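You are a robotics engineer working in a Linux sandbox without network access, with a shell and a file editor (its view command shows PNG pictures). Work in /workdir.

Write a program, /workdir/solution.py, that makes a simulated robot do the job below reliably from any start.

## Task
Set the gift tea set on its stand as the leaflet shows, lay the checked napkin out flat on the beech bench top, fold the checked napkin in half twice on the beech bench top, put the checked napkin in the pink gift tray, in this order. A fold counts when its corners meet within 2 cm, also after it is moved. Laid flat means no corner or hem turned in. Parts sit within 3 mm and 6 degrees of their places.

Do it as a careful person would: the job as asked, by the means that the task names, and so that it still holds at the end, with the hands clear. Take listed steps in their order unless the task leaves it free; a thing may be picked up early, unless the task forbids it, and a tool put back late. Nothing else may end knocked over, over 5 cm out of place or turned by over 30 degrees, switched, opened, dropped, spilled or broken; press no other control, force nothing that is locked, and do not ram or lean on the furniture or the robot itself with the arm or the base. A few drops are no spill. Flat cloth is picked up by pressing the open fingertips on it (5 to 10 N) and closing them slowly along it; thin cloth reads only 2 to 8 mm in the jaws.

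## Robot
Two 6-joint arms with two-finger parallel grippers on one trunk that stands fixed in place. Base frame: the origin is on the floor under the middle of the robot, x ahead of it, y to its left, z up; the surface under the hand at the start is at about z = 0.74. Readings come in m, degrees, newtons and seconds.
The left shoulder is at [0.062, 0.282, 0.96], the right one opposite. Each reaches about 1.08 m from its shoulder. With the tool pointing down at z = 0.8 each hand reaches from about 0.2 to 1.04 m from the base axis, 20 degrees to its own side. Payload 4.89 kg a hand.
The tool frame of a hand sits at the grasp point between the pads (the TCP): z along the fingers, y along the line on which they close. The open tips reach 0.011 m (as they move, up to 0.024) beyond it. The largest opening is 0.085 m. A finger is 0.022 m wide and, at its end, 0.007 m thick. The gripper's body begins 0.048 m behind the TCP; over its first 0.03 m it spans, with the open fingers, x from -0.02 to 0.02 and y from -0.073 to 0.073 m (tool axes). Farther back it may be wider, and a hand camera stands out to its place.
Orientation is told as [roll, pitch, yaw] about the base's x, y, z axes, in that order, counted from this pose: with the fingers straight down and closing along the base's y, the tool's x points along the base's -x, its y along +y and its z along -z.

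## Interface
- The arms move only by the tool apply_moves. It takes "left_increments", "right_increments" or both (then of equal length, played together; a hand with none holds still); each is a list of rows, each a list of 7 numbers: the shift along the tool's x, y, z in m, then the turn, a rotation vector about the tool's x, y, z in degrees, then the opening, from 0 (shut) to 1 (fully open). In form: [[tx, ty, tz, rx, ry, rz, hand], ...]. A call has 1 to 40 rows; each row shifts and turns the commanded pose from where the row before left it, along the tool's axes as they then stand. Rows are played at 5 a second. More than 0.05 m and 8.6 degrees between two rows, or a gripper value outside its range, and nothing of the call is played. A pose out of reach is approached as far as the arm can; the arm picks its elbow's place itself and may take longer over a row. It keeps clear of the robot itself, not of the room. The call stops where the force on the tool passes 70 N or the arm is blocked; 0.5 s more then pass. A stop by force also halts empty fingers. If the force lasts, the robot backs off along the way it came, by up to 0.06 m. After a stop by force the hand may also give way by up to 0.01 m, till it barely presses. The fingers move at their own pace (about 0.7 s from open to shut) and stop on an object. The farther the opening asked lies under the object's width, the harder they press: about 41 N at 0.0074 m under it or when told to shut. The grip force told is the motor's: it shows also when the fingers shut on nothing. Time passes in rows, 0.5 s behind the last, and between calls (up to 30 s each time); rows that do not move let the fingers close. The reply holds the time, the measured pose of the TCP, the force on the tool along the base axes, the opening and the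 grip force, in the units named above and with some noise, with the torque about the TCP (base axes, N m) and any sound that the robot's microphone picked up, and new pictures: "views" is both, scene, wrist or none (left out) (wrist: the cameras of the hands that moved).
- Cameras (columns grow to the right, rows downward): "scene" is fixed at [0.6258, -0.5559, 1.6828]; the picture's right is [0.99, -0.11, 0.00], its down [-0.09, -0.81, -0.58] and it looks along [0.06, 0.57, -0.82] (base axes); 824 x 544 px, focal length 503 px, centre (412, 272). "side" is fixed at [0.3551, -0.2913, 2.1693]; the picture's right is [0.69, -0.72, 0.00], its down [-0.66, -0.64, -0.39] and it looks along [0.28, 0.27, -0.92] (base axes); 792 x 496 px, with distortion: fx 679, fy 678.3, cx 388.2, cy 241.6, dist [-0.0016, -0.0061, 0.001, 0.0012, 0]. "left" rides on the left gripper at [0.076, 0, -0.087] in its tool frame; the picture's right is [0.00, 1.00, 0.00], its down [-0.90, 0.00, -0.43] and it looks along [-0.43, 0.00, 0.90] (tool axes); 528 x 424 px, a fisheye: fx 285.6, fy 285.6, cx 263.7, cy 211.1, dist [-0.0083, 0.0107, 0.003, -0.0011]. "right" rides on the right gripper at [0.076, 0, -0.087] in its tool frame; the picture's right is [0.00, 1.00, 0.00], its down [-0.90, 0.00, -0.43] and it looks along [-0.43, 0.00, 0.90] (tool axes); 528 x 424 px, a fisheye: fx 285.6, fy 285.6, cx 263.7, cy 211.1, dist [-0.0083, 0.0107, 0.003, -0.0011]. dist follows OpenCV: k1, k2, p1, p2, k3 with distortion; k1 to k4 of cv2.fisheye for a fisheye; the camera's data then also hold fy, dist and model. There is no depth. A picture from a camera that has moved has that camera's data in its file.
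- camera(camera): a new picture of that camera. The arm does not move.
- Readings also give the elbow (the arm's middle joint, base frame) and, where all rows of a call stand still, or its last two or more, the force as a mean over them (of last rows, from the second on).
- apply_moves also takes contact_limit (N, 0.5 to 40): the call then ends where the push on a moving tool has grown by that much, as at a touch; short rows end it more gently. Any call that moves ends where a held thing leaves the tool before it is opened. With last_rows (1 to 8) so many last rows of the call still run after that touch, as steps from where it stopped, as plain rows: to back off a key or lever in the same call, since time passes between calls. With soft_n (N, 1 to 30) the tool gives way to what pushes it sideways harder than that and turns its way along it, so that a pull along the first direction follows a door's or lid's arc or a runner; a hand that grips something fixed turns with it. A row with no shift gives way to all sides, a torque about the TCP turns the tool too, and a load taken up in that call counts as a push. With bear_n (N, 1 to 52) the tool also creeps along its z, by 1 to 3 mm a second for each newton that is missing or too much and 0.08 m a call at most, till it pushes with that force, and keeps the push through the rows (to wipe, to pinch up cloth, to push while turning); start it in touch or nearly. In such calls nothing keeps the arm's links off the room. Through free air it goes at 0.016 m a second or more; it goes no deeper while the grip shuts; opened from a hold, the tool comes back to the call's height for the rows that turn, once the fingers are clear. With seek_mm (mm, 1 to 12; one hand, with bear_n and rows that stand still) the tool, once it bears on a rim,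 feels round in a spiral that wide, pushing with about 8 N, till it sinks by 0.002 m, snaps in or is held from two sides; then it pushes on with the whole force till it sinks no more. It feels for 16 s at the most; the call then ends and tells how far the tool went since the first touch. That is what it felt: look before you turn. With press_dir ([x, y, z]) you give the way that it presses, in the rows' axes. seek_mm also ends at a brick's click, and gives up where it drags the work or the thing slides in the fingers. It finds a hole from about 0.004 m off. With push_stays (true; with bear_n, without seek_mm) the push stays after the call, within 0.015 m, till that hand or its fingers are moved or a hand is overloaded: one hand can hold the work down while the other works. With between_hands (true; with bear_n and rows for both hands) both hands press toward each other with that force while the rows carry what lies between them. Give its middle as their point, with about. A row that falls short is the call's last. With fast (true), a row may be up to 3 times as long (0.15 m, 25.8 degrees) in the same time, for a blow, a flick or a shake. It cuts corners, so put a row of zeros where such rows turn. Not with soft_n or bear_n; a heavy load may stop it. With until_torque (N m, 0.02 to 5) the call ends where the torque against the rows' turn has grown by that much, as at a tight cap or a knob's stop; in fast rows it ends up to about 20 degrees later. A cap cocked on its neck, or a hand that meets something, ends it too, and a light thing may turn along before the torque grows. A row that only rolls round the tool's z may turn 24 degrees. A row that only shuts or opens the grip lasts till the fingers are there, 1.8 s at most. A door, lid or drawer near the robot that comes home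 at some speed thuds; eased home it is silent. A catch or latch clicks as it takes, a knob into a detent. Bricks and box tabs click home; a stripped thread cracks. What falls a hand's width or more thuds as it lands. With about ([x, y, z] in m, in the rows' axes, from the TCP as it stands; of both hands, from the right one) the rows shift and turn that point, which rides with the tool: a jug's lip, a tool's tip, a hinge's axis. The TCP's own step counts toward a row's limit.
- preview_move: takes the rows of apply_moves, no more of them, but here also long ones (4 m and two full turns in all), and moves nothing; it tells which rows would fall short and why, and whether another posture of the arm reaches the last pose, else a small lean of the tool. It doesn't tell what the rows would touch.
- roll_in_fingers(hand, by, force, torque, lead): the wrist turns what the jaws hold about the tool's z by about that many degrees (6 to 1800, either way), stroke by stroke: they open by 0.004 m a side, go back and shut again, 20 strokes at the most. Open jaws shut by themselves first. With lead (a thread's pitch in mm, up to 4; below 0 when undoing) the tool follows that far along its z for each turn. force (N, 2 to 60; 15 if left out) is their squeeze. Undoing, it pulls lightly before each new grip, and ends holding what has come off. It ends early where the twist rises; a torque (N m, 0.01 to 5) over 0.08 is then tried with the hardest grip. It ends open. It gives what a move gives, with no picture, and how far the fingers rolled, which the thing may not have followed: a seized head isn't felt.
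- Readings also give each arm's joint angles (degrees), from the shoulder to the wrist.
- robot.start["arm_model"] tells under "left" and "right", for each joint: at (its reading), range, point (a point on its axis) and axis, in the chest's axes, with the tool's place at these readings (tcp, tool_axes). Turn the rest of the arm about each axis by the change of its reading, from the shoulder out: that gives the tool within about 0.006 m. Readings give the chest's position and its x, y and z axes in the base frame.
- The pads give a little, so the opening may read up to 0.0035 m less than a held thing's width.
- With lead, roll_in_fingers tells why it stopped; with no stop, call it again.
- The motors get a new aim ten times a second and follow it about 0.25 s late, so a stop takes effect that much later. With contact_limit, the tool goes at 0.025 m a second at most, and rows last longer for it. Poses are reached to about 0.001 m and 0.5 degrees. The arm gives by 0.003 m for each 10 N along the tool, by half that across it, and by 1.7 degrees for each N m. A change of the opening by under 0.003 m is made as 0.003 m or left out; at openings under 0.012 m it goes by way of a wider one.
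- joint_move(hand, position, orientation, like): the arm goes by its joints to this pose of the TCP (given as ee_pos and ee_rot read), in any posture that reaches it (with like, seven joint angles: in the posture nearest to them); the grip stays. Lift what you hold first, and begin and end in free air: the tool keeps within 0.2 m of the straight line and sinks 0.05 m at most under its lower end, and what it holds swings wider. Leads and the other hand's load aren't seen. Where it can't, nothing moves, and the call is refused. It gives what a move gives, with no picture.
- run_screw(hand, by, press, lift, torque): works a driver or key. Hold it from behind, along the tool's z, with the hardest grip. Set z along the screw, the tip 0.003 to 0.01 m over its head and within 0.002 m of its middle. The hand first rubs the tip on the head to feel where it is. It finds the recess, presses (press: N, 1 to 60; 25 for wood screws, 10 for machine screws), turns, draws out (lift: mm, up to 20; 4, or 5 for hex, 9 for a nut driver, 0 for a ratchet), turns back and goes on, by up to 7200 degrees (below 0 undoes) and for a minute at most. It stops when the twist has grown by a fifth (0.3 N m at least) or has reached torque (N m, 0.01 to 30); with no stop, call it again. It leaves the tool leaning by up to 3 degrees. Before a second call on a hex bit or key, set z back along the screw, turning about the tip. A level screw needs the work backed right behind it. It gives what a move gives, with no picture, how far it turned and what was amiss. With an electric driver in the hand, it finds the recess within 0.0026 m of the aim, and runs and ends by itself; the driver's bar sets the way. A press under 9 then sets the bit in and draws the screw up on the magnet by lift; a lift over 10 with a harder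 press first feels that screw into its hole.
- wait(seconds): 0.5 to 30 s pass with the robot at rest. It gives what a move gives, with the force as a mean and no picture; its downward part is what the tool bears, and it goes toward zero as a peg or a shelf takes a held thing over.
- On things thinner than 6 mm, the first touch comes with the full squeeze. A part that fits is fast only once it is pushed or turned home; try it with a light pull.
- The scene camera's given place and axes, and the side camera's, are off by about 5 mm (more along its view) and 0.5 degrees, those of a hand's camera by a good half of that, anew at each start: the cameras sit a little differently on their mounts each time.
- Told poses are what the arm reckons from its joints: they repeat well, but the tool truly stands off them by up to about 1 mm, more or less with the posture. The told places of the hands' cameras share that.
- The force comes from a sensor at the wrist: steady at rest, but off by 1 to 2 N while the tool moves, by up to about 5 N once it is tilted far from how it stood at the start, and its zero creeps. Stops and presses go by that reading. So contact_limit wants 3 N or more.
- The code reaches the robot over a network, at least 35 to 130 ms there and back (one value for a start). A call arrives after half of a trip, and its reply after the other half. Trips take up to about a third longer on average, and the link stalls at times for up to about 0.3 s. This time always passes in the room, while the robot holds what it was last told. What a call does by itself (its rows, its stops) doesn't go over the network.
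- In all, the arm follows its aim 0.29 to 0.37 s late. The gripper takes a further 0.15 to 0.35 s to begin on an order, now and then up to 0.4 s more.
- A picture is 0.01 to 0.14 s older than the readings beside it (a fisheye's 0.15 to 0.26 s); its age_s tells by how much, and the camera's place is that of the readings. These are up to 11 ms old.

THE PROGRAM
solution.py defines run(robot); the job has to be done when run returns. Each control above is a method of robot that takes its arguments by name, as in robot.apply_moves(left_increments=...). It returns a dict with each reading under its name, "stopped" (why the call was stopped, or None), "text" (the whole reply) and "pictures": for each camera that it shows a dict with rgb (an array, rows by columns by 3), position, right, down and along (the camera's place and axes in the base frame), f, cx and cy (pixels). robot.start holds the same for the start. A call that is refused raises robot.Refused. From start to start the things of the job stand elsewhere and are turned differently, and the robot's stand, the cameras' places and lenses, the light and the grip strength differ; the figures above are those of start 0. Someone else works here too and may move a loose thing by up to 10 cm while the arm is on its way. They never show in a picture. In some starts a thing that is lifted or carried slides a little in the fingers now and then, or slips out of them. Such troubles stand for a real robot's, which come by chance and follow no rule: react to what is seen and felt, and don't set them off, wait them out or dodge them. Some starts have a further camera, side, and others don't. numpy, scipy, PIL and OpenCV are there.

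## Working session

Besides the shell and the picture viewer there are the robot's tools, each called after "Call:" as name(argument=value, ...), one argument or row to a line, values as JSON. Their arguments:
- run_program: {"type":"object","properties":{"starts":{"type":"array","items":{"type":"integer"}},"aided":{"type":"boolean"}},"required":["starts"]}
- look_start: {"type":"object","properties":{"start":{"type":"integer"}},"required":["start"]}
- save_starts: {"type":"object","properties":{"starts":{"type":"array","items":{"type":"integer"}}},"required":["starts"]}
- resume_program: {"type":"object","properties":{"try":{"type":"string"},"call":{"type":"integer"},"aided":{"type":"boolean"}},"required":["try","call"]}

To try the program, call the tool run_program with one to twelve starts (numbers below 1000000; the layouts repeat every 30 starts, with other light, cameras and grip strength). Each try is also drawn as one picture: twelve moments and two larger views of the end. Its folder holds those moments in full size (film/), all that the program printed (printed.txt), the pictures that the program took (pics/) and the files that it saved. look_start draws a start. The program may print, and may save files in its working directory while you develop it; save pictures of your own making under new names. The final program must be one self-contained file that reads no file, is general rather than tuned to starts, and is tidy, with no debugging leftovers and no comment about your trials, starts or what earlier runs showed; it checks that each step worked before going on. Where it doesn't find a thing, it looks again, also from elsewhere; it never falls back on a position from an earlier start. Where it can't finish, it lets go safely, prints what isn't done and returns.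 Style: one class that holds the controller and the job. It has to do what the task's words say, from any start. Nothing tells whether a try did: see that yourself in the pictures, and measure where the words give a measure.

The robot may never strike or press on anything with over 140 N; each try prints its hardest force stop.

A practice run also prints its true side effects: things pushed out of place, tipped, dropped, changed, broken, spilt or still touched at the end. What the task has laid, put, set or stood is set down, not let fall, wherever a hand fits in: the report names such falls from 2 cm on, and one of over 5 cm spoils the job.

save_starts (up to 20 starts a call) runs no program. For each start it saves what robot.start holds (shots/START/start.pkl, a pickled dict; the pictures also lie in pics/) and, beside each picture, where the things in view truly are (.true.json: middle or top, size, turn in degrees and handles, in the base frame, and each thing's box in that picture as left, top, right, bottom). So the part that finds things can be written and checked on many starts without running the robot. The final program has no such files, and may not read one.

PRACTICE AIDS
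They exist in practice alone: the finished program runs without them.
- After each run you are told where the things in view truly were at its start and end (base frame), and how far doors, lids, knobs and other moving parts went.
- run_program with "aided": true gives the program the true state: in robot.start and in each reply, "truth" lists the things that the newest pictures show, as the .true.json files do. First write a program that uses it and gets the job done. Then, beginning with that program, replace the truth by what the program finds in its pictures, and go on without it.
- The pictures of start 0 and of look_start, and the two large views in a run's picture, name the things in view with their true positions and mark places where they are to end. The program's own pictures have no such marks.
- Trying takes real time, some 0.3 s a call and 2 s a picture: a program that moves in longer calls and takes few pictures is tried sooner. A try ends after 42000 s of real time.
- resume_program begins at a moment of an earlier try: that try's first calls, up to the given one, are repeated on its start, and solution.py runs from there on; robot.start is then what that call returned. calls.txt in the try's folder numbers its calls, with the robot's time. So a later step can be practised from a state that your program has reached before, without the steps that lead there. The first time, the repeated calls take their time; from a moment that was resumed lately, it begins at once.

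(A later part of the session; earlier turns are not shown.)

```bash
cd /workdir && wc -l src/*.py && cat mk.sh && cat src/a_head.py && cat src/h_job.py
```

```text
   227 src/a_head.py
   178 src/a_model.py
   265 src/b_motion.py
   149 src/c_scene.py
   354 src/d_tea.py
    74 src/e_tray.py
   450 src/f_cloth.py
   187 src/g_fold.py
    48 src/h_job.py
  1932 total
cat src/[a-y]_*.py dev/log.py dev/$1.py > solution.py
python3 dev/state.py $2 $3 >> solution.py
python3 -m py_compile solution.py
"""Sets the gift tea set on its stand, then lays out, folds and trays the checked napkin."""
import contextlib
import functools
import itertools

import cv2
import numpy as np
from scipy.ndimage import gaussian_filter1d, map_coordinates
from scipy.optimize import least_squares, minimize
from scipy.spatial.transform import Rotation

UP = np.array([0.0, 0.0, 1.0])
SIDE = {"left": 1, "right": -1}
OTHER = {"left": "right", "right": "left"}

# The robot: lengths in m, openings as fractions of the widest one.
JAWS = 0.085
TIP = 0.024
CAMERA = np.array([0.076, 0.0, -0.087])
JOINT_LOW = np.array([-165, -42, 16, -60, 22, -170])
JOINT_HIGH = np.array([165, 105, 154, 265, 158, 170])
LINK_RADII = np.array([0.06, 0.06, 0.05, 0.05, 0.05, 0.045, 0.035, 0.035, 0.02])
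PAD_EDGES = np.array([[[12.4, 42.6, -21.3], [12.4, 42.6, 1.7]], [[8.9, 43.1, 10.7], [8.9, 47.6, 10.7]],
                      [[-4.6, 42.6, 10.7], [6.4, 42.6, 10.7]]]) / 1000

# The things of the job: half length, half width and height.
BENCH = 0.74
STAND = (0.1, 0.058, 0.014)
BOARD = (0.115, 0.07, 0.013)
TRAY = (0.11, 0.11, 0.022)
NAPKIN = 0.297
SEATS = np.array([[0.0, 0.0245], [-0.072, -0.0315], [-0.024, -0.0315], [0.024, -0.0315], [0.072, -0.0315]])
SEAT_RADII = np.array([0.0194, 0.0157, 0.0157, 0.0157, 0.0157])

# Sideways shifts for looking again, the length of cloth that a pinch gathers, and the seconds after which to give up.
SHIFTS = (0.0, 0.07, -0.07)
GATHER = 0.036
TIME_LIMIT = 5000


def unit(v):
    v = np.asarray(v, float)
    return v / (np.linalg.norm(v) + 1e-12)


def level(v, z=0.0):
    """The point over or under v at the height z."""
    return np.array([v[0], v[1], z], float)


def heading(degrees):
    return np.array([np.cos(np.radians(degrees)), np.sin(np.radians(degrees)), 0.0])


def bearing_of(v):
    return np.degrees(np.arctan2(v[1], v[0]))


def angle(a, b):
    return np.degrees(np.arccos(np.clip(unit(a) @ unit(b), -1, 1)))


def turn(axis, degrees):
    return Rotation.from_rotvec(unit(axis) * np.radians(degrees)).as_matrix()


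def swing(a, b):
    """The shortest turn that takes the direction a to b, as a rotation vector."""
    return unit(np.cross(a, b)) * np.radians(angle(a, b))


def tool(camera_side, toward=UP, lean=0.0):
    """Axes of a tool that points down, its body then leaned toward a level direction."""
    x = unit(level(camera_side))
    axes = np.column_stack([x, np.cross(-UP, x), -UP])
    return turn(np.cross(UP, toward), lean) @ axes if lean else axes


def project(picture, points):
    """Pixels at which a hand camera shows the points."""
    q = (points - picture["position"]) @ picture["axes"]
    r = np.hypot(q[..., 0], q[..., 1]) + 1e-12
    t = np.arctan2(r, q[..., 2])
    k, t2 = picture["dist"], t * t
    scale = t * (1 + t2 * (k[0] + t2 * (k[1] + t2 * (k[2] + t2 * k[3])))) / r
    return q[..., :2] * scale[..., None] * picture["focal"] + picture["centre"]


def tones(image, blur=0.7):
    """Blueness, greenness and brightness of an image in which the beech is grey."""
    red, green, blue = np.log(cv2.GaussianBlur(image, (0, 0), blur) + 4).transpose(2, 0, 1)
    return blue - red, green - red - 0.45 * (blue - red), green


def grown(mask, cells):
    """The mask grown, or below zero shrunk, by so many cells."""
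    size = 2 * int(round(abs(cells))) + 1
    disc = cv2.getStructuringElement(cv2.MORPH_ELLIPSE, (size, size))
    return (cv2.dilate if cells > 0 else cv2.erode)(mask.astype(np.uint8), disc) > 0


def blobs(mask, least):
    """The connected parts of a mask that have at least so many cells, largest first."""
    _, labels, stats, _ = cv2.connectedComponentsWithStats(mask.astype(np.uint8))
    areas = stats[1:, cv2.CC_STAT_AREA]
    return [labels == i + 1 for i in np.argsort(-areas) if areas[i] >= least]


def rectangle(points):
    """Middle, yaw and side lengths of the least rectangle round these points of the bench."""
    middle, sides, yaw = cv2.minAreaRect((points[:, :2] * 1000).astype(np.float32))
    return level(middle) / 1000 + BENCH * UP, yaw, np.array(sides) / 1000


def box_gap(points, place, size):
    """Distance of the points from a box that stands on the bench at place (middle, yaw); below zero inside."""
    local = (points - place[0]) @ turn(UP, place[1])
    out = np.abs(local - [0, 0, size[2] - 1]) - [size[0], size[1], 1]
    return np.linalg.norm(np.maximum(out, 0), axis=-1) + np.minimum(out.max(-1), 0)


def arm(hand, p, axes):
    """Joint angles and link segments of the arm that holds its tool there; None out of reach."""
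    side, z = SIDE[hand], axes[:, 2]
    base, wrist = np.array([0.06, 0.42 * side, 0.96]), p - 0.242 * z
    w = wrist - base
    radius = np.hypot(w[0], w[1])
    if radius < 0.15:
        return None
    pan = np.arctan2(w[1], w[0]) + side * np.arcsin(0.134 / radius)
    out = np.array([np.cos(pan), np.sin(pan), 0.0])
    inward = side * np.array([out[1], -out[0], 0.0])
    bend = unit(np.cross(inward, z)) * side
    u, v = w @ out - 0.1 * bend @ out, w[2] - 0.1 * bend[2]
    cosine = (u * u + v * v - 0.425 ** 2 - 0.392 ** 2) / (2 * 0.425 * 0.392)
    if abs(cosine) > 0.99:
        return None
    elbow = np.arccos(cosine)
    shoulder = np.arctan2(u, v) - np.arctan2(0.392 * np.sin(elbow), 0.425 + 0.392 * cosine)
    joints = np.degrees([-side * pan, shoulder, elbow, shoulder + elbow + np.arctan2(bend[2], bend @ out),
                         np.arccos(z @ inward), side * np.arctan2(-axes[:, 1] @ bend, -axes[:, 0] @ bend)])
    joints[3] = (joints[3] + 76) % 360 - 76
    knee, cuff = base + 0.425 * (np.sin(shoulder) * out + np.cos(shoulder) * UP), base + u * out + v * UP
    links = [(base + 0.138 * inward, knee + 0.138 * inward), (knee + 0.16 * inward, knee), (knee, cuff),
             (cuff, cuff + 0.134 * inward), (wrist - 0.1 * bend, wrist), (wrist, p - 0.1 * z),
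             (p + axes @ CAMERA, p + axes @ [-0.04, 0, -0.1]),
             (p + axes @ [0, -0.04, -0.05], p + axes @ [0, 0.04, -0.05]), (p - 0.05 * z, p)]
    return joints, np.array(links)


def link_points(links):
    steps = np.linspace(0, 1, 7)[None, :, None]
    return (links[:, :1] + (links[:, 1:] - links[:, :1]) * steps).reshape(-1, 3), np.repeat(LINK_RADII, 7)


def arm_gap(links, others):
    (a, ra), (b, rb) = link_points(links), link_points(others)
    return (np.linalg.norm(a[:, None] - b, axis=-1) - ra[:, None] - rb).min()


def reach(hand, p, axes):
    """Like arm, but None also where a joint is near its end."""
    found = arm(hand, p, axes)
    return found if found and (found[0] > JOINT_LOW).all() and (found[0] < JOINT_HIGH).all() else None


def tip_reach(opening):
    return np.interp(opening, [0, 0.15, 0.3, 0.45, 0.6, 0.8, 1], [23.9, 24.4, 23.7, 22.8, 20.7, 16.7, 10.9]) / 1000


def gripper_sections(opening):
    """Cross-sections of one finger and its links: inner y, outer y, half width in x, z (tool axes)."""
    a, z = opening * JAWS / 2, tip_reach(opening)
    return np.array([[a, a + 0.008, 0.011, z], [a, a + 0.009, 0.011, z - 0.02], [a, a + 0.014, 0.011, z - 0.037],
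                     [a, a + 0.031, 0.0135, z - 0.045], [a * 0.7, a + 0.033, 0.0195, z - 0.056],
                     [0, 0.06 + 0.013 * opening, 0.02, -0.062], [0, 0.05, 0.038, -0.08], [0, 0.045, 0.045, -0.2]])


def gripper_points(opening, spacing=0.006):
    """Points on the gripper and on its camera, in tool axes."""
    sections, points = gripper_sections(opening), []
    for a, b in zip(sections, sections[1:]):
        for t in np.linspace(0, 1, min(5, 2 + int((a[3] - b[3]) / spacing)))[:-1]:
            inner, outer, half, z = a + t * (b - a)
            points += [(x * half, s * y, z) for x in (-1, 0, 1) for y in np.linspace(inner, outer, 3) for s in (-1, 1)]
    box = CAMERA + np.array(list(itertools.product((-0.015, 0.02), (-0.022, 0, 0.022), (-0.03, 0.01))))
    return np.vstack([points, box])


def gripper_gap(balls, p, axes, opening):
    """Least distance of the balls (x, y, z, radius) from the gripper, for each of its poses."""
    q = (balls[:, :3] - p[:, None]) @ axes
    *sizes, heights = gripper_sections(opening)[::-1].T
    inner, outer, half = (np.interp(q[..., 2], heights, size) for size in sizes)
    x, y = np.abs(q[..., 0]), np.abs(q[..., 1])
    out = np.stack([x - half, np.maximum(inner - y, y - outer), q[..., 2] - heights[-1]], -1)
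    gap = np.linalg.norm(np.maximum(out, 0), axis=-1) + np.minimum(out.max(-1), 0)
    return (np.minimum(gap, np.linalg.norm(q - CAMERA, axis=-1) - 0.035) - balls[:, 3]).min(-1, initial=1.0)


def joined(frame, pose):
    """A pose (or many) that is given within a frame, in the frame's surroundings."""
    return frame[0] + pose[0] @ frame[1].T, frame[1] @ pose[1]


def within(frame, pose):
    return (pose[0] - frame[0]) @ frame[1], frame[1].T @ pose[1]


def between(hand, start, goal, fractions):
    """Poses on the way from start to goal; the tool rolls the way its last joint can go."""
    (p, axes), (p1, axes1) = start, goal
    tilt, roll = turns(hand, start, goal)
    return [(p + f * (p1 - p), Rotation.from_rotvec(tilt * f).as_matrix() @ axes @ turn(UP, roll * f))
            for f in fractions]


def turns(hand, start, goal):
    tilt = swing(start[1][:, 2], goal[1][:, 2])
    rest = (Rotation.from_rotvec(tilt).as_matrix() @ start[1]).T @ goal[1]
    roll = np.degrees(np.arctan2(rest[1, 0], rest[0, 0]))
    a, b = arm(hand, *start), arm(hand, *goal)
    if a and b:
        roll += 360 * np.round((SIDE[hand] * (a[0][5] - b[0][5]) - roll) / 360)
    return tilt, roll



    # ------------------------------------------------------------------ the job

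    def pack_napkin(self):
        """Folds the napkin and puts it into the tray. A step that fails is repeated once; then all is begun anew."""
        steps, done, failures = (self.make_room, self.fold_first, self.fold_second, self.put_in_tray), 0, []
        while done < len(steps):
            try:
                steps[done]()
                done += 1
            except (Trouble, ValueError) as trouble:
                self.log('TROUBLE step',done,repr(trouble))
                if len(failures) == 14 or self.reading["time_s"] > TIME_LIMIT:
                    raise
                self.put_down()
                failures.append(done)
                self.leniency = 0.0005 * len(failures)
                done = 0 if failures[-2:] == [done, done] else done

    def return_tray(self):
        """Slides the tray back to where it stood, if it was moved."""
        if self.tray_home:
            self.park("left")
            self.slide_tray(self.tray_home, np.zeros((0, 3)), (90, 0, 180, 270))

    def succeeds(self, step, otherwise):
        """Does a step. If it fails, lets go of what the hands hold and prints what is not done."""
        try:
            step()
            return True
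        except Exception as trouble:
            self.log(__import__('traceback').format_exc())
            print(f"Not done: {otherwise} ({trouble}).")
            if self.reading["left_gripper_force"] > 8 and self.opening["left"] > 0.1:
                self.let_go_part()
            self.put_down()
        return False

    def run(self):
        if self.succeeds(self.begin_tea, "the tea set is not on its stand, and the napkin is not folded"):
            self.tag='cloth'
            self.succeeds(self.pack_napkin, "the napkin is not folded and in the tray")
            self.succeeds(self.return_tray, "the tray is not back in its place")
            self.nap('end'); self.tag=''
            self.heap = self.heap[:0]
            self.succeeds(self.set_tea, "the tea set is no longer in place on its stand")
        self.succeeds(lambda: self.park(*SIDE), "the hands are not clear of the bench")
```

```bash
cd /workdir && cat src/g_fold.py
```

```text
    # ------------------------------------------------------------------ folding the napkin

    def fold_arc(self, hand, start, a, b, end):
        """Poses that carry a pinched point in an arc from a to b."""
        arc = np.radians(np.linspace(0, 180, 9)[1:])
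        points = [level(a + (b - a) * (1 - np.cos(t)) / 2, BENCH + 0.008 + 0.32 * np.linalg.norm(b - a) * np.sin(t)) for t in arc]
        return [self.touching(point, pose[1]) for point, pose in zip(points, between(hand, start, end, np.minimum(arc / 2.7, 1)))]

    def landing_ways(self, hand, point, out, outer):
        """Costs and poses of a hand that leans out over the point with that finger (1 or -1) below."""
        ways = [(2 * (45 - lean) + abs(tilt), self.touching(point, turn(out, tilt) @ tool(outer * np.cross(UP, out), out, lean)))
                for lean in (45, 32, 20) for tilt in (0, 15, -15, 30, -30)]
        return [(cost, pose) for cost, pose in ways
                if all(reach(hand, *station[hand]) and self.clear(station) for station in [{hand: pose}, *self.release({hand: pose})])]

    def plan_fold(self, points):
        """Grips and stations that carry the first two corners over onto the opposite ones; or None.

        The parts in the fingers unroll onto these corners; the pinches draw the napkin a little toward themselves."""
        hands = ("left", "right") if points[0, 1] > points[1, 1] else ("right", "left")
        spots, targets = ([self.corner_of(points, i) for i in pair] for pair in ((0, 1), (3, 2)))
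        held = [level(spot["tip"] + GATHER * spot["inward"], BENCH + 0.012) for spot in spots]
        landings = [level(target["tip"] + (GATHER - 0.004) * target["inward"] + 0.005 * unit(points[0] - points[3]), BENCH + 0.008)
                    for target in targets]
        plans = []
        for fingers in itertools.product((1, -1), repeat=2):
            starts = [[(4 * angle(axes[:, 2], -UP), self.touching(point, axes)) for axes in self.pinch_ways(hand, spot, (0, 15, -15, 30, -30))
                       if finger * axes[:, 1] @ spot["inward"] > 0] for hand, spot, point, finger in zip(hands, spots, held, fingers)]
            ends = [self.landing_ways(hand, point, -target["inward"], finger)
                    for hand, target, point, finger in zip(hands, targets, landings, fingers)]
            starts, ends = (sorted(((a[0] + b[0], dict(zip(hands, (a[1], b[1])))) for a, b in itertools.product(*ways)),
                                   key=lambda pair: pair[0]) for ways in (starts, ends))
            starts = itertools.islice((pair for pair in starts if self.free(pair[1])), 6)
            ends = itertools.islice((pair for pair in ends if all(map(self.free, [pair[1], *self.release(pair[1])]))), 5)
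            plans += [(a[0] + b[0], a[1], b[1]) for a, b in itertools.product(starts, ends)]
        for cost, start, end in sorted(plans, key=lambda plan: plan[0]):
            arcs = [self.fold_arc(hand, start[hand], a, b, end[hand]) for hand, a, b in zip(hands, held, landings)]
            stations = [start, *(dict(zip(hands, pair)) for pair in zip(*arcs))]
            way = [*stations, *self.release(end), stations[4]]
            if all(abs(turns(hand, start[hand], end[hand])[1]) < 150 for hand in SIDE) and self.carriable(way) and self.rehearse(way):
                self.log('plan',round(cost),[(h,round(angle(start[h][1][:,2],-UP)),round(angle(end[h][1][:,2],-UP))) for h in hands])
                self.cost=cost
                return {hand: (spot, start[hand][1]) for hand, spot in zip(hands, spots)}, stations
        return None

    def see_folded(self, sides, slacks, close=False):
        """The folded napkin's figure, the edge with the first fold first; its length and width must be about these."""
        shape = self.quadrangle(self.see_napkin())
        if shape:
            first = np.argmax((shape["points"] + np.roll(shape["points"], -1, 0)) @ self.spine)
            points = np.roll(shape["points"], -first, 0)
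            shape = self.see_closely(points, (points[:2] + points[:1:-1]) / 2) if close else {key: np.roll(shape[key], -first, 0) for key in shape}
        self.log('folded',shape and (shape['sides'],shape['lack'],np.round(shape['bay'],4)))
        if not shape or (np.abs(shape["sides"].reshape(2, 2) - sides) > np.add(slacks, self.leniency)).any():
            raise Trouble("the napkin's edges do not meet")
        return shape

    @staticmethod
    def right_first(shape):
        """Corners of the folded napkin in the order: right loose, right on the first fold, left on it, left loose."""
        points = shape["points"]
        return points[[2, 1, 0, 3] if points[1, 1] < points[0, 1] else [3, 0, 1, 2]]

    def fold_first(self):
        """Lays the napkin out and folds it in half, if possible toward the robot."""
        points = self.lay_out()
        self.log('flat',points); self.frame=None; self.nap('flat')
        for corners in sorted((np.roll(points, -edge, 0) for edge in range(4)), key=lambda c: (c[3] - c[0])[0])[::3]:
            plan = self.plan_fold(corners)
            if plan:
                break
        else:
            self.open_up(self.see_napkin(), 0)
            raise Trouble("the arms do not reach for the first fold")
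        grips, stations = plan
        self.pinch(grips, exact=True)
        self.follow(stations, 0.02)
        self.let_go(stations[-1], stations[4])
        self.nap('released')
        self.napkin, self.spine = (corners.mean(0) + corners[2:].mean(0)) / 2, unit(corners[0] - corners[3])
        self.settle_corners(self.see_folded((NAPKIN, NAPKIN / 2), 0.025), (2, 3))
        self.nap('settled')
        self.length = self.see_folded((NAPKIN, NAPKIN / 2 - 0.0025), (0.011, 0.006), close=True)["sides"][::2].mean()

    def shove(self, point, direction, goal, goal_direction):
        """Presses the open fingertips on the folded napkin and slides it along the bench with them."""
        ways = []
        for side, lean in itertools.product((1, -1), (0, 15, -15)):
            start, end = (self.touching(level(p, BENCH + 0.005), tool(side * d, d, lean), 1.0) for p, d in ((point, direction), (goal, goal_direction)))
            stations = [{"right": pose} for pose in (self.aloft(start, BENCH + 0.05), start, end, self.aloft(end, BENCH + 0.05))]
            if self.carriable(stations) and self.clear(stations[1], 1.0) and self.clear(stations[2], 1.0):
                ways.append((self.effort("right", start) + 10 * abs(lean), stations))
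        if not ways:
            raise Trouble("the arm does not reach to slide the napkin")
        above, start, end, _ = (station["right"] for station in min(ways, key=lambda way: way[0])[1])
        self.travel({"right": above}, 1.0, BENCH + 0.05)
        self.go("right", self.to(*start, rows=3))
        self.go("right", self.to(rows=8), self.to(*end), self.to(rows=2), step=0.012, degrees=2, bear_n=4)
        self.go("right", self.to(self.pose("right")[0] + 0.05 * UP, rows=4))

    def slide_to_edge(self, x, overhang):
        """Slides the folded napkin to that x, till its right end hangs over the bench's edge.

        Returns the point where that end is to be taken, the length beyond it, the way to the left end, and that end."""
        edge, length = self.right_edge - 0.011, self.length
        goal = np.array([x, edge + 0.065 - overhang, BENCH])
        self.park("left")
        for attempt in range(4):
            points = self.right_first(self.see_folded((length - 0.025, NAPKIN / 2), (0.04, 0.02), close=attempt > 0 and length > 0.2))
            along = unit(points[2:].sum(0) - points[:2].sum(0))
            far_end = points[3] + 0.45 * (points[2] - points[3])
            on_bench = (far_end[1] - edge + 0.004) / along[1]
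            self.log('depth',length-on_bench,length,along)
            self.frame=(points[3],unit(points[3]-points[0]),unit(points[2]-points[3])); self.nap('before' if length>0.2 else 'slid')
            if abs(length - on_bench + 0.005 - overhang) < 0.005 and abs(far_end[0] - x) < 0.03 and along[1] > 0.99:
                return level(far_end - on_bench * along, BENCH + 0.002), length - on_bench, along, far_end
            self.park("left")
            self.shove(points[2:].mean(0) - (length - 0.065) * along, along, goal, heading(90))
            self.napkin = goal + (length / 2 - 0.065) * heading(90)
        raise Trouble("the napkin could not be slid over the edge")

    @staticmethod
    def leaning(point, along, side, pitch, opening=0.0):
        """Station of the right hand with its lower fingertip at the point, leaning by pitch toward along."""
        axes = tool(side * np.cross(UP, along), along, pitch)
        return {"right": (point - tip_reach(opening) * axes[:, 2] + opening * JAWS / 2 * np.sign(axes[2, 1]) * axes[:, 1], axes)}

    def carry_from_edge(self, grip, along, path, pitches, back):
        """Takes the overhanging end by its faces, turns it over on the path (way along, height, share of the turn) and lets go."""
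        for final, first, side in itertools.product(pitches, (-72, -62), (1, -1)):
            scoop = [self.leaning(grip - out * along + z * UP, along, side, first, opening) for out, z, opening in
                     ((0.06, 0.1, 0.8), (0.06, -0.042, 0.8), (0, -0.042, 0.8), (0, -0.012, 0.8), (0, -0.002, 0.4), (0, 0, 0))]
            stations = [self.leaning(grip + way * along + z * UP, along, side, first + share * (final - first)) for way, z, share in path]
            leaving = self.release(stations[-1], back)
            if (self.carriable(scoop + stations + leaving) and all(self.clear(station, tray=False) for station in stations + leaving)
                    and self.rehearse(scoop + stations + leaving)):
                self.log('turning',first,final,side)
                break
        else:
            raise Trouble("the arm does not reach to carry the napkin from the edge")
        self.travel(scoop[0], 0.8)
        self.follow(scoop[1:3], 0.015)
        self.go("right", *(self.to(*station["right"], opening, 4) for station, opening in zip(scoop[3:], (0.8, 0.4, 0))), self.to(rows=3))
        self.log('edge grip',self.width('right'),self.force('right'))
        if not self.holding("right"):
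            raise Trouble("the napkin's end was missed")
        self.follow(stations, 0.02); self.nap('arc')
        self.let_go(stations[-1], leaving[-1], back)

    def fold_second(self):
        """Folds the right end of the once folded napkin onto the left one, and strokes the loose corners down."""
        grip, depth, along, far_end = self.slide_to_edge(self.napkin[0], 0.022)
        chord = (far_end - grip) @ along - depth - 0.007
        path = [(chord * (1 - np.cos(t)) / 2, 0.011 * (1 - np.cos(t)) / 2 + 0.42 * chord * np.sin(t), np.interp(t, (0.3, 2.7), (0, 1)))
                for t in np.radians(np.linspace(0, 180, 13)[1:])]
        self.carry_from_edge(grip, along, path, (50, 40, 30), 0.045)
        self.nap('released2')
        self.napkin = far_end - NAPKIN / 4 * along
        points = self.right_first(self.see_folded(NAPKIN / 2, 0.03))
        self.settle(points[3], self.corner_of(points, 3)["inward"], 0.016, 0.007, 0.0)
        self.nap('smoothed')
        self.length = self.see_folded(NAPKIN / 2, 0.008)["sides"][::2].mean()

    def put_in_tray(self):
        """Takes the napkin by its second fold at the bench's edge and turns it over into the tray, slid up behind it."""
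        x = self.front + 0.1
        grip, _, along, far_end = self.slide_to_edge(x, 0.027)
        cloth = np.linspace(grip, far_end, 8)[:, None] + np.outer(np.linspace(-0.082, 0.082, 8), np.cross(UP, along))
        self.slide_tray((level(far_end + (TRAY[0] + 0.03) * along, BENCH), bearing_of(along) - 90), cloth.reshape(-1, 3))
        grip, depth, along, _ = self.slide_to_edge(x, 0.027)
        if abs(np.cross(along, self.tray[0] - grip)[2]) > 0.018:
            raise Trouble("the tray does not stand behind the napkin")
        end = (self.tray[0] - grip) @ along + NAPKIN / 4 - depth
        path = [(0.01, 0.04, 0.1), (0.05, 0.08, 0.3), (0.12, 0.1, 0.55), (0.19, 0.095, 0.8), (0.25, 0.07, 1), (end - 0.015, 0.055, 1), (end, 0.016, 1)]
        self.carry_from_edge(grip, along, path, (43, 35, 25), 0.03)
        self.nap('loaded')
        self.napkin = self.tray[0]
        self.check_tray()

    def check_tray(self):
        """Makes sure that the napkin lies within the tray's walls and is still folded."""
        points = self.see_folded(NAPKIN / 2, 0.012)["points"]
        self.see_tray()
        self.log('in tray',(points - self.tray[0]) @ turn(UP, self.tray[1]))
        if np.abs((points - self.tray[0]) @ turn(UP, self.tray[1])).max() > TRAY[0]:
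            raise Trouble("the napkin does not lie in the tray")
```

```bash
cd /workdir && sed -n 1,230p src/f_cloth.py
```

```text
    # ------------------------------------------------------------------ seeing the napkin

    def outline(self, pictures, middle, half, cell):
        """The napkin round middle as seen from above: its border in steps of 1 mm, anticlockwise; or None."""
        image, seen, places = self.plan_view(pictures, middle - half, middle + half, cell, BENCH + 0.002)
        on_bench = (places[..., 0] > self.front) & (places[..., 1] > self.right_edge)
        mask = self.cloth_mask(image, seen & on_bench, cell)
        if not mask.any():
            return None
        cells = cv2.findContours(mask.astype(np.uint8), cv2.RETR_EXTERNAL, cv2.CHAIN_APPROX_NONE)[0][0][:, 0, ::-1]
        border = gaussian_filter1d(places[cells[:, 0], cells[:, 1]], 0.0012 / cell, axis=0, mode="wrap")
        border = border if np.cross(border, np.roll(border, -1, 0))[:, 2].sum() > 0 else border[::-1]
        way = np.r_[0, np.cumsum(np.linalg.norm(np.diff(border, axis=0), axis=1))]
        border = np.column_stack([np.interp(np.arange(0, way[-1], 0.001), way, column) for column in border.T])
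        seen[[0, -1]] = seen[:, [0, -1]] = False
        (xx, xy), (_, yy) = (np.gradient(slope) for slope in np.gradient(tones(image, 0.002 / cell)[0]))
        weave = (xx - yy + 2j * xy) ** 2 / (np.hypot(xx - yy, 2 * xy) + 1e-9)
        inner = grown(mask, -0.005 / cell)
        return {"border": border, "area": mask.sum() * cell ** 2, "middle": level(places[mask].mean(0), BENCH),
                "cut": places[mask & grown(~seen & on_bench, 3)], "inner": places[inner], "weave": weave[inner],
                "hidden": places[~seen | ~on_bench][::3]}

    def see_napkin(self, hands=("right", "left"), distance=0.44, whole=True):
        """The napkin's outline, from further viewpoints until all of it is in the pictures."""
        pictures, target, view = [], self.napkin, None
        for attempt in range(4):
            if target is not None:
                picture = self.look(hands, target, distance if attempt == 0 else 0.34, tilts=(5, 18, 30, 42))
                pictures += [picture] if picture else []
                view = self.outline(pictures, self.napkin, 0.36, 0.00125)
            if view is None and whole:
                pictures = self.overview(0.04 * attempt)
                view = self.outline(pictures, np.array([0.65, 0.0, BENCH]), 0.6, 0.002)
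            if view is not None:
                self.napkin = view["middle"]
                if len(view["cut"]) < 10 or not whole:
                    break
                target = level(view["cut"][len(view["cut"]) // 2] + self.napkin, 2 * BENCH) / 2
        if view is None:
            raise Trouble("the napkin was not found")
        return view

    @staticmethod
    def line_through(points):
        middle = points.mean(0)
        direction = np.linalg.svd(points - middle, full_matrices=False)[2][0]
        return middle, direction * np.sign(direction @ (points[-1] - points[0]))

    @staticmethod
    def crossing(a, b):
        return a[0] + a[1] * np.cross(b[0] - a[0], b[1])[2] / np.cross(a[1], b[1])[2]

    @staticmethod
    def along_checks(view, point, direction):
        """1 if the checks round the point run along the direction, -1 if they run slantwise to it."""
        weave = view["weave"][np.linalg.norm(view["inner"] - point, axis=1) < 0.02]
        return (weave.sum() * (direction[0] - 1j * direction[1]) ** 4).real / (np.abs(weave).sum() + 1e-9)

    def corners(self, view):
        """Corners of the napkin that lie free: right angles of the border whose legs follow the checks."""
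        border, found = view["border"], []
        for near, far in ((5, 26), (15, 42)):
            legs = [np.roll(border, -s * far, 0) - np.roll(border, -s * near, 0) for s in (1, -1)]
            opening = np.degrees(np.arctan2(np.cross(*legs)[:, 2], (legs[0] * legs[1]).sum(1)))
            crooked = 2 * (far - near) - 1000 * sum(np.linalg.norm(leg, axis=1) for leg in legs)
            chord = np.linalg.norm(np.roll(border, near, 0) - np.roll(border, -near, 0), axis=1)
            cost = np.abs(opening - 90) / 20 + crooked / 1.5
            candidates = np.flatnonzero(cost < 1.3)
            for i in candidates[np.argsort(cost[candidates] + 0.3 * chord[candidates] / (0.001 * near))]:
                lines = [self.line_through(border[(i + s * np.arange(near, far)) % len(border)]) for s in (1, -1)]
                point, inward = self.crossing(*lines), unit(lines[0][1] + lines[1][1])
                if any(np.linalg.norm(point - corner["point"]) < 0.025 for corner in found):
                    continue
                aligned = -self.along_checks(view, point + 0.027 * inward, inward)
                around = border[(i + np.arange(-20, 21)) % len(border)]
                tip = around[(around @ inward).argmin()]
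                hidden = len(view["hidden"]) and np.linalg.norm(view["hidden"] - tip, axis=1).min() < 0.012
                if aligned > 0.25 and not hidden:
                    found.append({"point": point, "tip": tip, "inward": inward, "hems": [line[1] for line in lines], "index": i,
                                  "quality": aligned - 0.3 * cost[i] - 20 * np.linalg.norm(point - tip)})
        return sorted(found, key=lambda corner: -corner["quality"])

    def quadrangle(self, view):
        """The four-sided figure that the border follows: its corners, how much each lacks, and the deepest bay."""
        border = view["border"]
        middle, yaw, sides = rectangle(border)
        lines, stretches = [], []
        for k in range(4):
            out, along = heading(yaw + 90 * k), heading(yaw + 90 * k + 90)
            depth, offset = sides[k % 2] / 2 - (border - middle) @ out, (border - middle) @ along
            stretch = (np.abs(offset) < max(0.03, sides[1 - k % 2] / 2 - 0.035)) & (depth < min(sides) / 2)
            if stretch.sum() < 40 or min(sides) < 0.07:
                return None
            points = border[stretch][np.argsort(offset[stretch])]
            keep = np.ones(len(points), bool)
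            for _ in range(3):
                line = self.line_through(points[keep])
                inside = (points - line[0]) @ np.cross(UP, line[1])
                keep = inside <= max(0.002, np.median(inside))
            lines.append(line)
            stretches.append(np.column_stack([points, inside]))
        points = np.array([self.crossing(a, b) for a, b in zip(lines, lines[1:] + lines[:1])])
        lack, stretches = np.linalg.norm(border - points[:, None], axis=-1).min(1), np.vstack(stretches)
        apart = (np.linalg.norm(stretches[:, None, :3] - points, axis=-1) > 0.015 + 1.6 * lack).all(1)
        return {"points": points, "lack": lack, "bay": np.full(4, stretches[apart, 3].max(initial=0.0)),
                "sides": np.linalg.norm(np.roll(points, -1, 0) - points, axis=1)}

    def see_closely(self, points, targets):
        """The figure with about these corners, in their order, from close looks straight down at the targets."""
        pictures = [self.look(SIDE, target, 0.22, tilts=(0, 12, 25)) for target in targets]
        view = self.outline([picture for picture in pictures if picture], points.mean(0), 0.25, 0.0008)
        shape = view and len(view["cut"]) < 10 and self.quadrangle(view) or self.quadrangle(self.see_napkin())
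        first = shape and np.linalg.norm(shape["points"] - points[0], axis=1).argmin()
        return shape and {key: np.roll(shape[key], -first, 0) for key in shape}

    def spots(self, view):
        """Where the napkin can be pinched: its corners, then other points at which the border sticks out."""
        border, spots = view["border"], self.corners(view)
        ahead, behind = np.roll(border, -18, 0) - border, np.roll(border, 18, 0) - border
        sharpness = np.cross(ahead, behind)[:, 2] / 0.018 ** 2
        for i in np.argsort(-sharpness):
            if sharpness[i] > -0.1 and all(np.linalg.norm(border[i] - spot["tip"]) > 0.04 for spot in spots):
                spots.append({"point": border[i], "tip": border[i], "inward": unit(np.cross(UP, ahead[i] - behind[i])),
                              "hems": [unit(ahead[i]), unit(behind[i])], "index": i, "quality": 0.3 * sharpness[i] - 1})
        return spots

    def hem_pairs(self, view, spots):
        """Pairs of spots, anticlockwise, with the border's length between them; those most likely joined by a hem first."""
        border, pairs = view["border"], []
        hemlike = [self.along_checks(view, point, unit(ahead - behind))
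                   for point, ahead, behind in zip(border[::10], np.roll(border, -6, 0)[::10], np.roll(border, 6, 0)[::10])]
        for a, b in itertools.permutations(spots, 2):
            steps = (b["index"] - a["index"]) % len(border)
            if 0.15 < np.linalg.norm(a["point"] - b["point"]) < 0.315 and steps < 400:
                passed = sum(25 < (spot["index"] - a["index"]) % len(border) < steps - 25 for spot in spots if spot["quality"] > -0.4)
                rank = a["quality"] + b["quality"] - 0.009 * max(0, abs(steps - 290) - 10) - 0.3 * passed
                rank += 0.7 * np.take(hemlike, a["index"] // 10 + np.arange(2, steps // 10 - 1), mode="wrap").mean()
                pairs.append((rank, a, b, steps / 1000))
        return sorted(pairs, key=lambda pair: -pair[0])

    # ------------------------------------------------------------------ handling the napkin

    def pinch_poses(self, spot, axes):
        """Poses above the spot, with the fingers down astride the napkin's border, and with them shut."""
        half = GATHER / 2 + 0.003
        down = self.touching(level(spot["tip"] + (GATHER - half) * spot["inward"], BENCH + 0.004), axes, 2 * half / JAWS)
        return (down[0] + 0.08 * UP, axes), down, (down[0] + (half - 0.006) * spot["inward"], axes)

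    def pinch_ways(self, hand, spot, leans=(0, 20, -20)):
        """Tool axes with which that hand can pinch there; to peel off a top layer, the outer finger stands lower."""
        sides = [s * np.cross(UP, spot["inward"]) for s in (1, -1)]
        ways = [turn(sides[1], 10 * self.peeling) @ tool(side, side, lean) for lean in leans for side in sides]
        return [axes for axes in ways if all(reach(hand, *pose) for pose in self.pinch_poses(spot, axes))
                and self.clear({hand: self.pinch_poses(spot, axes)[1]}, 0.5)]

    def pinch(self, grips, exact=False):
        """Pinches the napkin (hand -> spot, axes); the inner finger stays where it is set down.

        Unless the spots are exact, they are corrected by a look from close by."""
        self.travel({hand: self.pinch_poses(*grip)[0] for hand, grip in grips.items()}, 0.5, BENCH + 0.08)
        poses = {}
        for hand, (spot, axes) in grips.items():
            view = self.outline([self.shoot(hand)], spot["tip"], 0.07, 0.0007)
            offsets = view["border"] - spot["tip"] if view else np.ones((1, 3))
            offsets = offsets[np.linalg.norm(offsets, axis=1) < 0.025]
            outermost = offsets @ spot["inward"] + 0.4 * np.abs(offsets @ np.cross(UP, spot["inward"]))
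            if len(offsets) < 10 or np.linalg.norm(offsets[outermost.argmin()]) > 0.022:
                raise Trouble("the napkin is not where it was seen")
            self.log('offset',hand,offsets[outermost.argmin()])
            poses[hand] = self.pinch_poses({**spot, "tip": spot["tip"] + offsets[outermost.argmin()] * (not exact)}, axes)
        self.move({hand: [self.to(opening=(GATHER + 0.006) / JAWS), self.to(down[0] + 0.02 * UP), self.to(*down, rows=2)]
                   for hand, (_, down, _) in poses.items()}, 0.03)
        self.gather({hand: shut[0] - down[0] for hand, (_, down, shut) in poses.items()}, 7)

    def gather(self, shifts, force):
        """Presses the open fingertips on the cloth, shuts them slowly as the hands shift, and lifts a little."""
        self.move({hand: [self.to(rows=4), self.to(self.pose(hand)[0] + shift, opening=0.12, rows=4), self.to(opening=0)]
                   for hand, shift in shifts.items()}, bear_n=force)
        self.move({hand: [self.to(self.pose(hand)[0] + 0.015 * UP, rows=2)] for hand in shifts})
        self.log('pinched',{h:self.width(h) for h in shifts})
        if not all(self.holding(hand) for hand in shifts):
            raise Trouble("a pinch came up empty")

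    def fetch(self, view):
        """Pinches the napkin well inside its border, wherever it lies, and brings it to the free strip of the bench."""
        points = view["inner"][::40]
        room = np.minimum(np.linalg.norm(points[:, None] - view["border"][::4], axis=-1).min(1),
                          np.abs(box_gap(points - UP / 2, self.tray, TRAY)))
        self.park(*SIDE)
        for point, hand, lean, bearing in itertools.product(points[np.argsort(0.1 * points[:, 0] - room)[:60:10]], ("right", "left"), (0, 20, 35), (180, 0)):
            above, down = (self.touching(level(point, BENCH + z), tool(heading(bearing), heading(180), lean), 0.5) for z in (0.05, 0.0))
            if self.carriable([{hand: above}, {hand: down}]) and self.clear({hand: down}, 0.5, tray=False) and self.route({hand: above}):
                self.log('fetch',point,lean,hand,bearing)
                self.travel({hand: above}, 0.5)
                self.go(hand, self.to(*down), step=0.004, contact_limit=3)
                self.gather({hand: np.zeros(3)}, 5)
                self.go(hand, self.to(level(self.pose(hand)[0] - [0.1, 0, 0], BENCH + 0.2)), step=0.03)
                return self.put_down()
        raise Trouble("the napkin is out of reach")

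    def follow(self, stations, step=0.03):
        self.move({hand: [self.to(*station[hand]) for station in stations] for hand in stations[0]}, step)

    @staticmethod
    def release(station, back=0.045):
        """Stations by which leaning hands lift the upper finger off the cloth and draw the lower one out from under it."""
        return [{hand: (p + 0.015 * np.sign(axes[2, 1]) * axes[:, 1] - out * unit(level(axes[:, 2])) + up * UP, axes)
                 for hand, (p, axes) in station.items()} for out, up in ((0, 0), (back, 0.003), (back, 0.045))]

    def let_go(self, station, retreat, back=0.045):
        """Opens the hands that stand at the station, and withdraws them to the retreat."""
        opened, out, raised = self.release(station, back)
        self.move({hand: [self.to(level(station[hand][0], opened[hand][0][2]), opening=0.1), self.to(*opened[hand], 0.35, 2),
                          self.to(rows=3), self.to(*out[hand], rows=4), self.to(*raised[hand], rows=2), self.to(*retreat[hand])]
                   for hand in station})

    def put_down(self):
        """Brings whatever cloth the hands still hold back onto the bench and lets go of it there."""
        holders = [hand for hand in SIDE if self.holding(hand)]
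        with contextlib.suppress(Trouble):
            if holders and max(self.pose(hand)[0][2] for hand in holders) > BENCH + 0.07:
                if len(holders) == 1:
                    self.go(OTHER[holders[0]], self.to(opening=0.4), self.to(rows=3))
                    self.park(OTHER[holders[0]])
                self.napkin = np.array([self.front + 0.2, self.lane, BENCH])
                places = {hand: self.napkin + [0.1, 0.1 * SIDE[hand] * (len(holders) - 1), 0.035] for hand in holders}
                self.move({hand: [self.to(level(places[hand], BENCH + 0.22), tool(self.pose(hand)[1][:, 0])),
                                  self.to(places[hand])] for hand in holders}, 0.03)
        for hand in SIDE:
```

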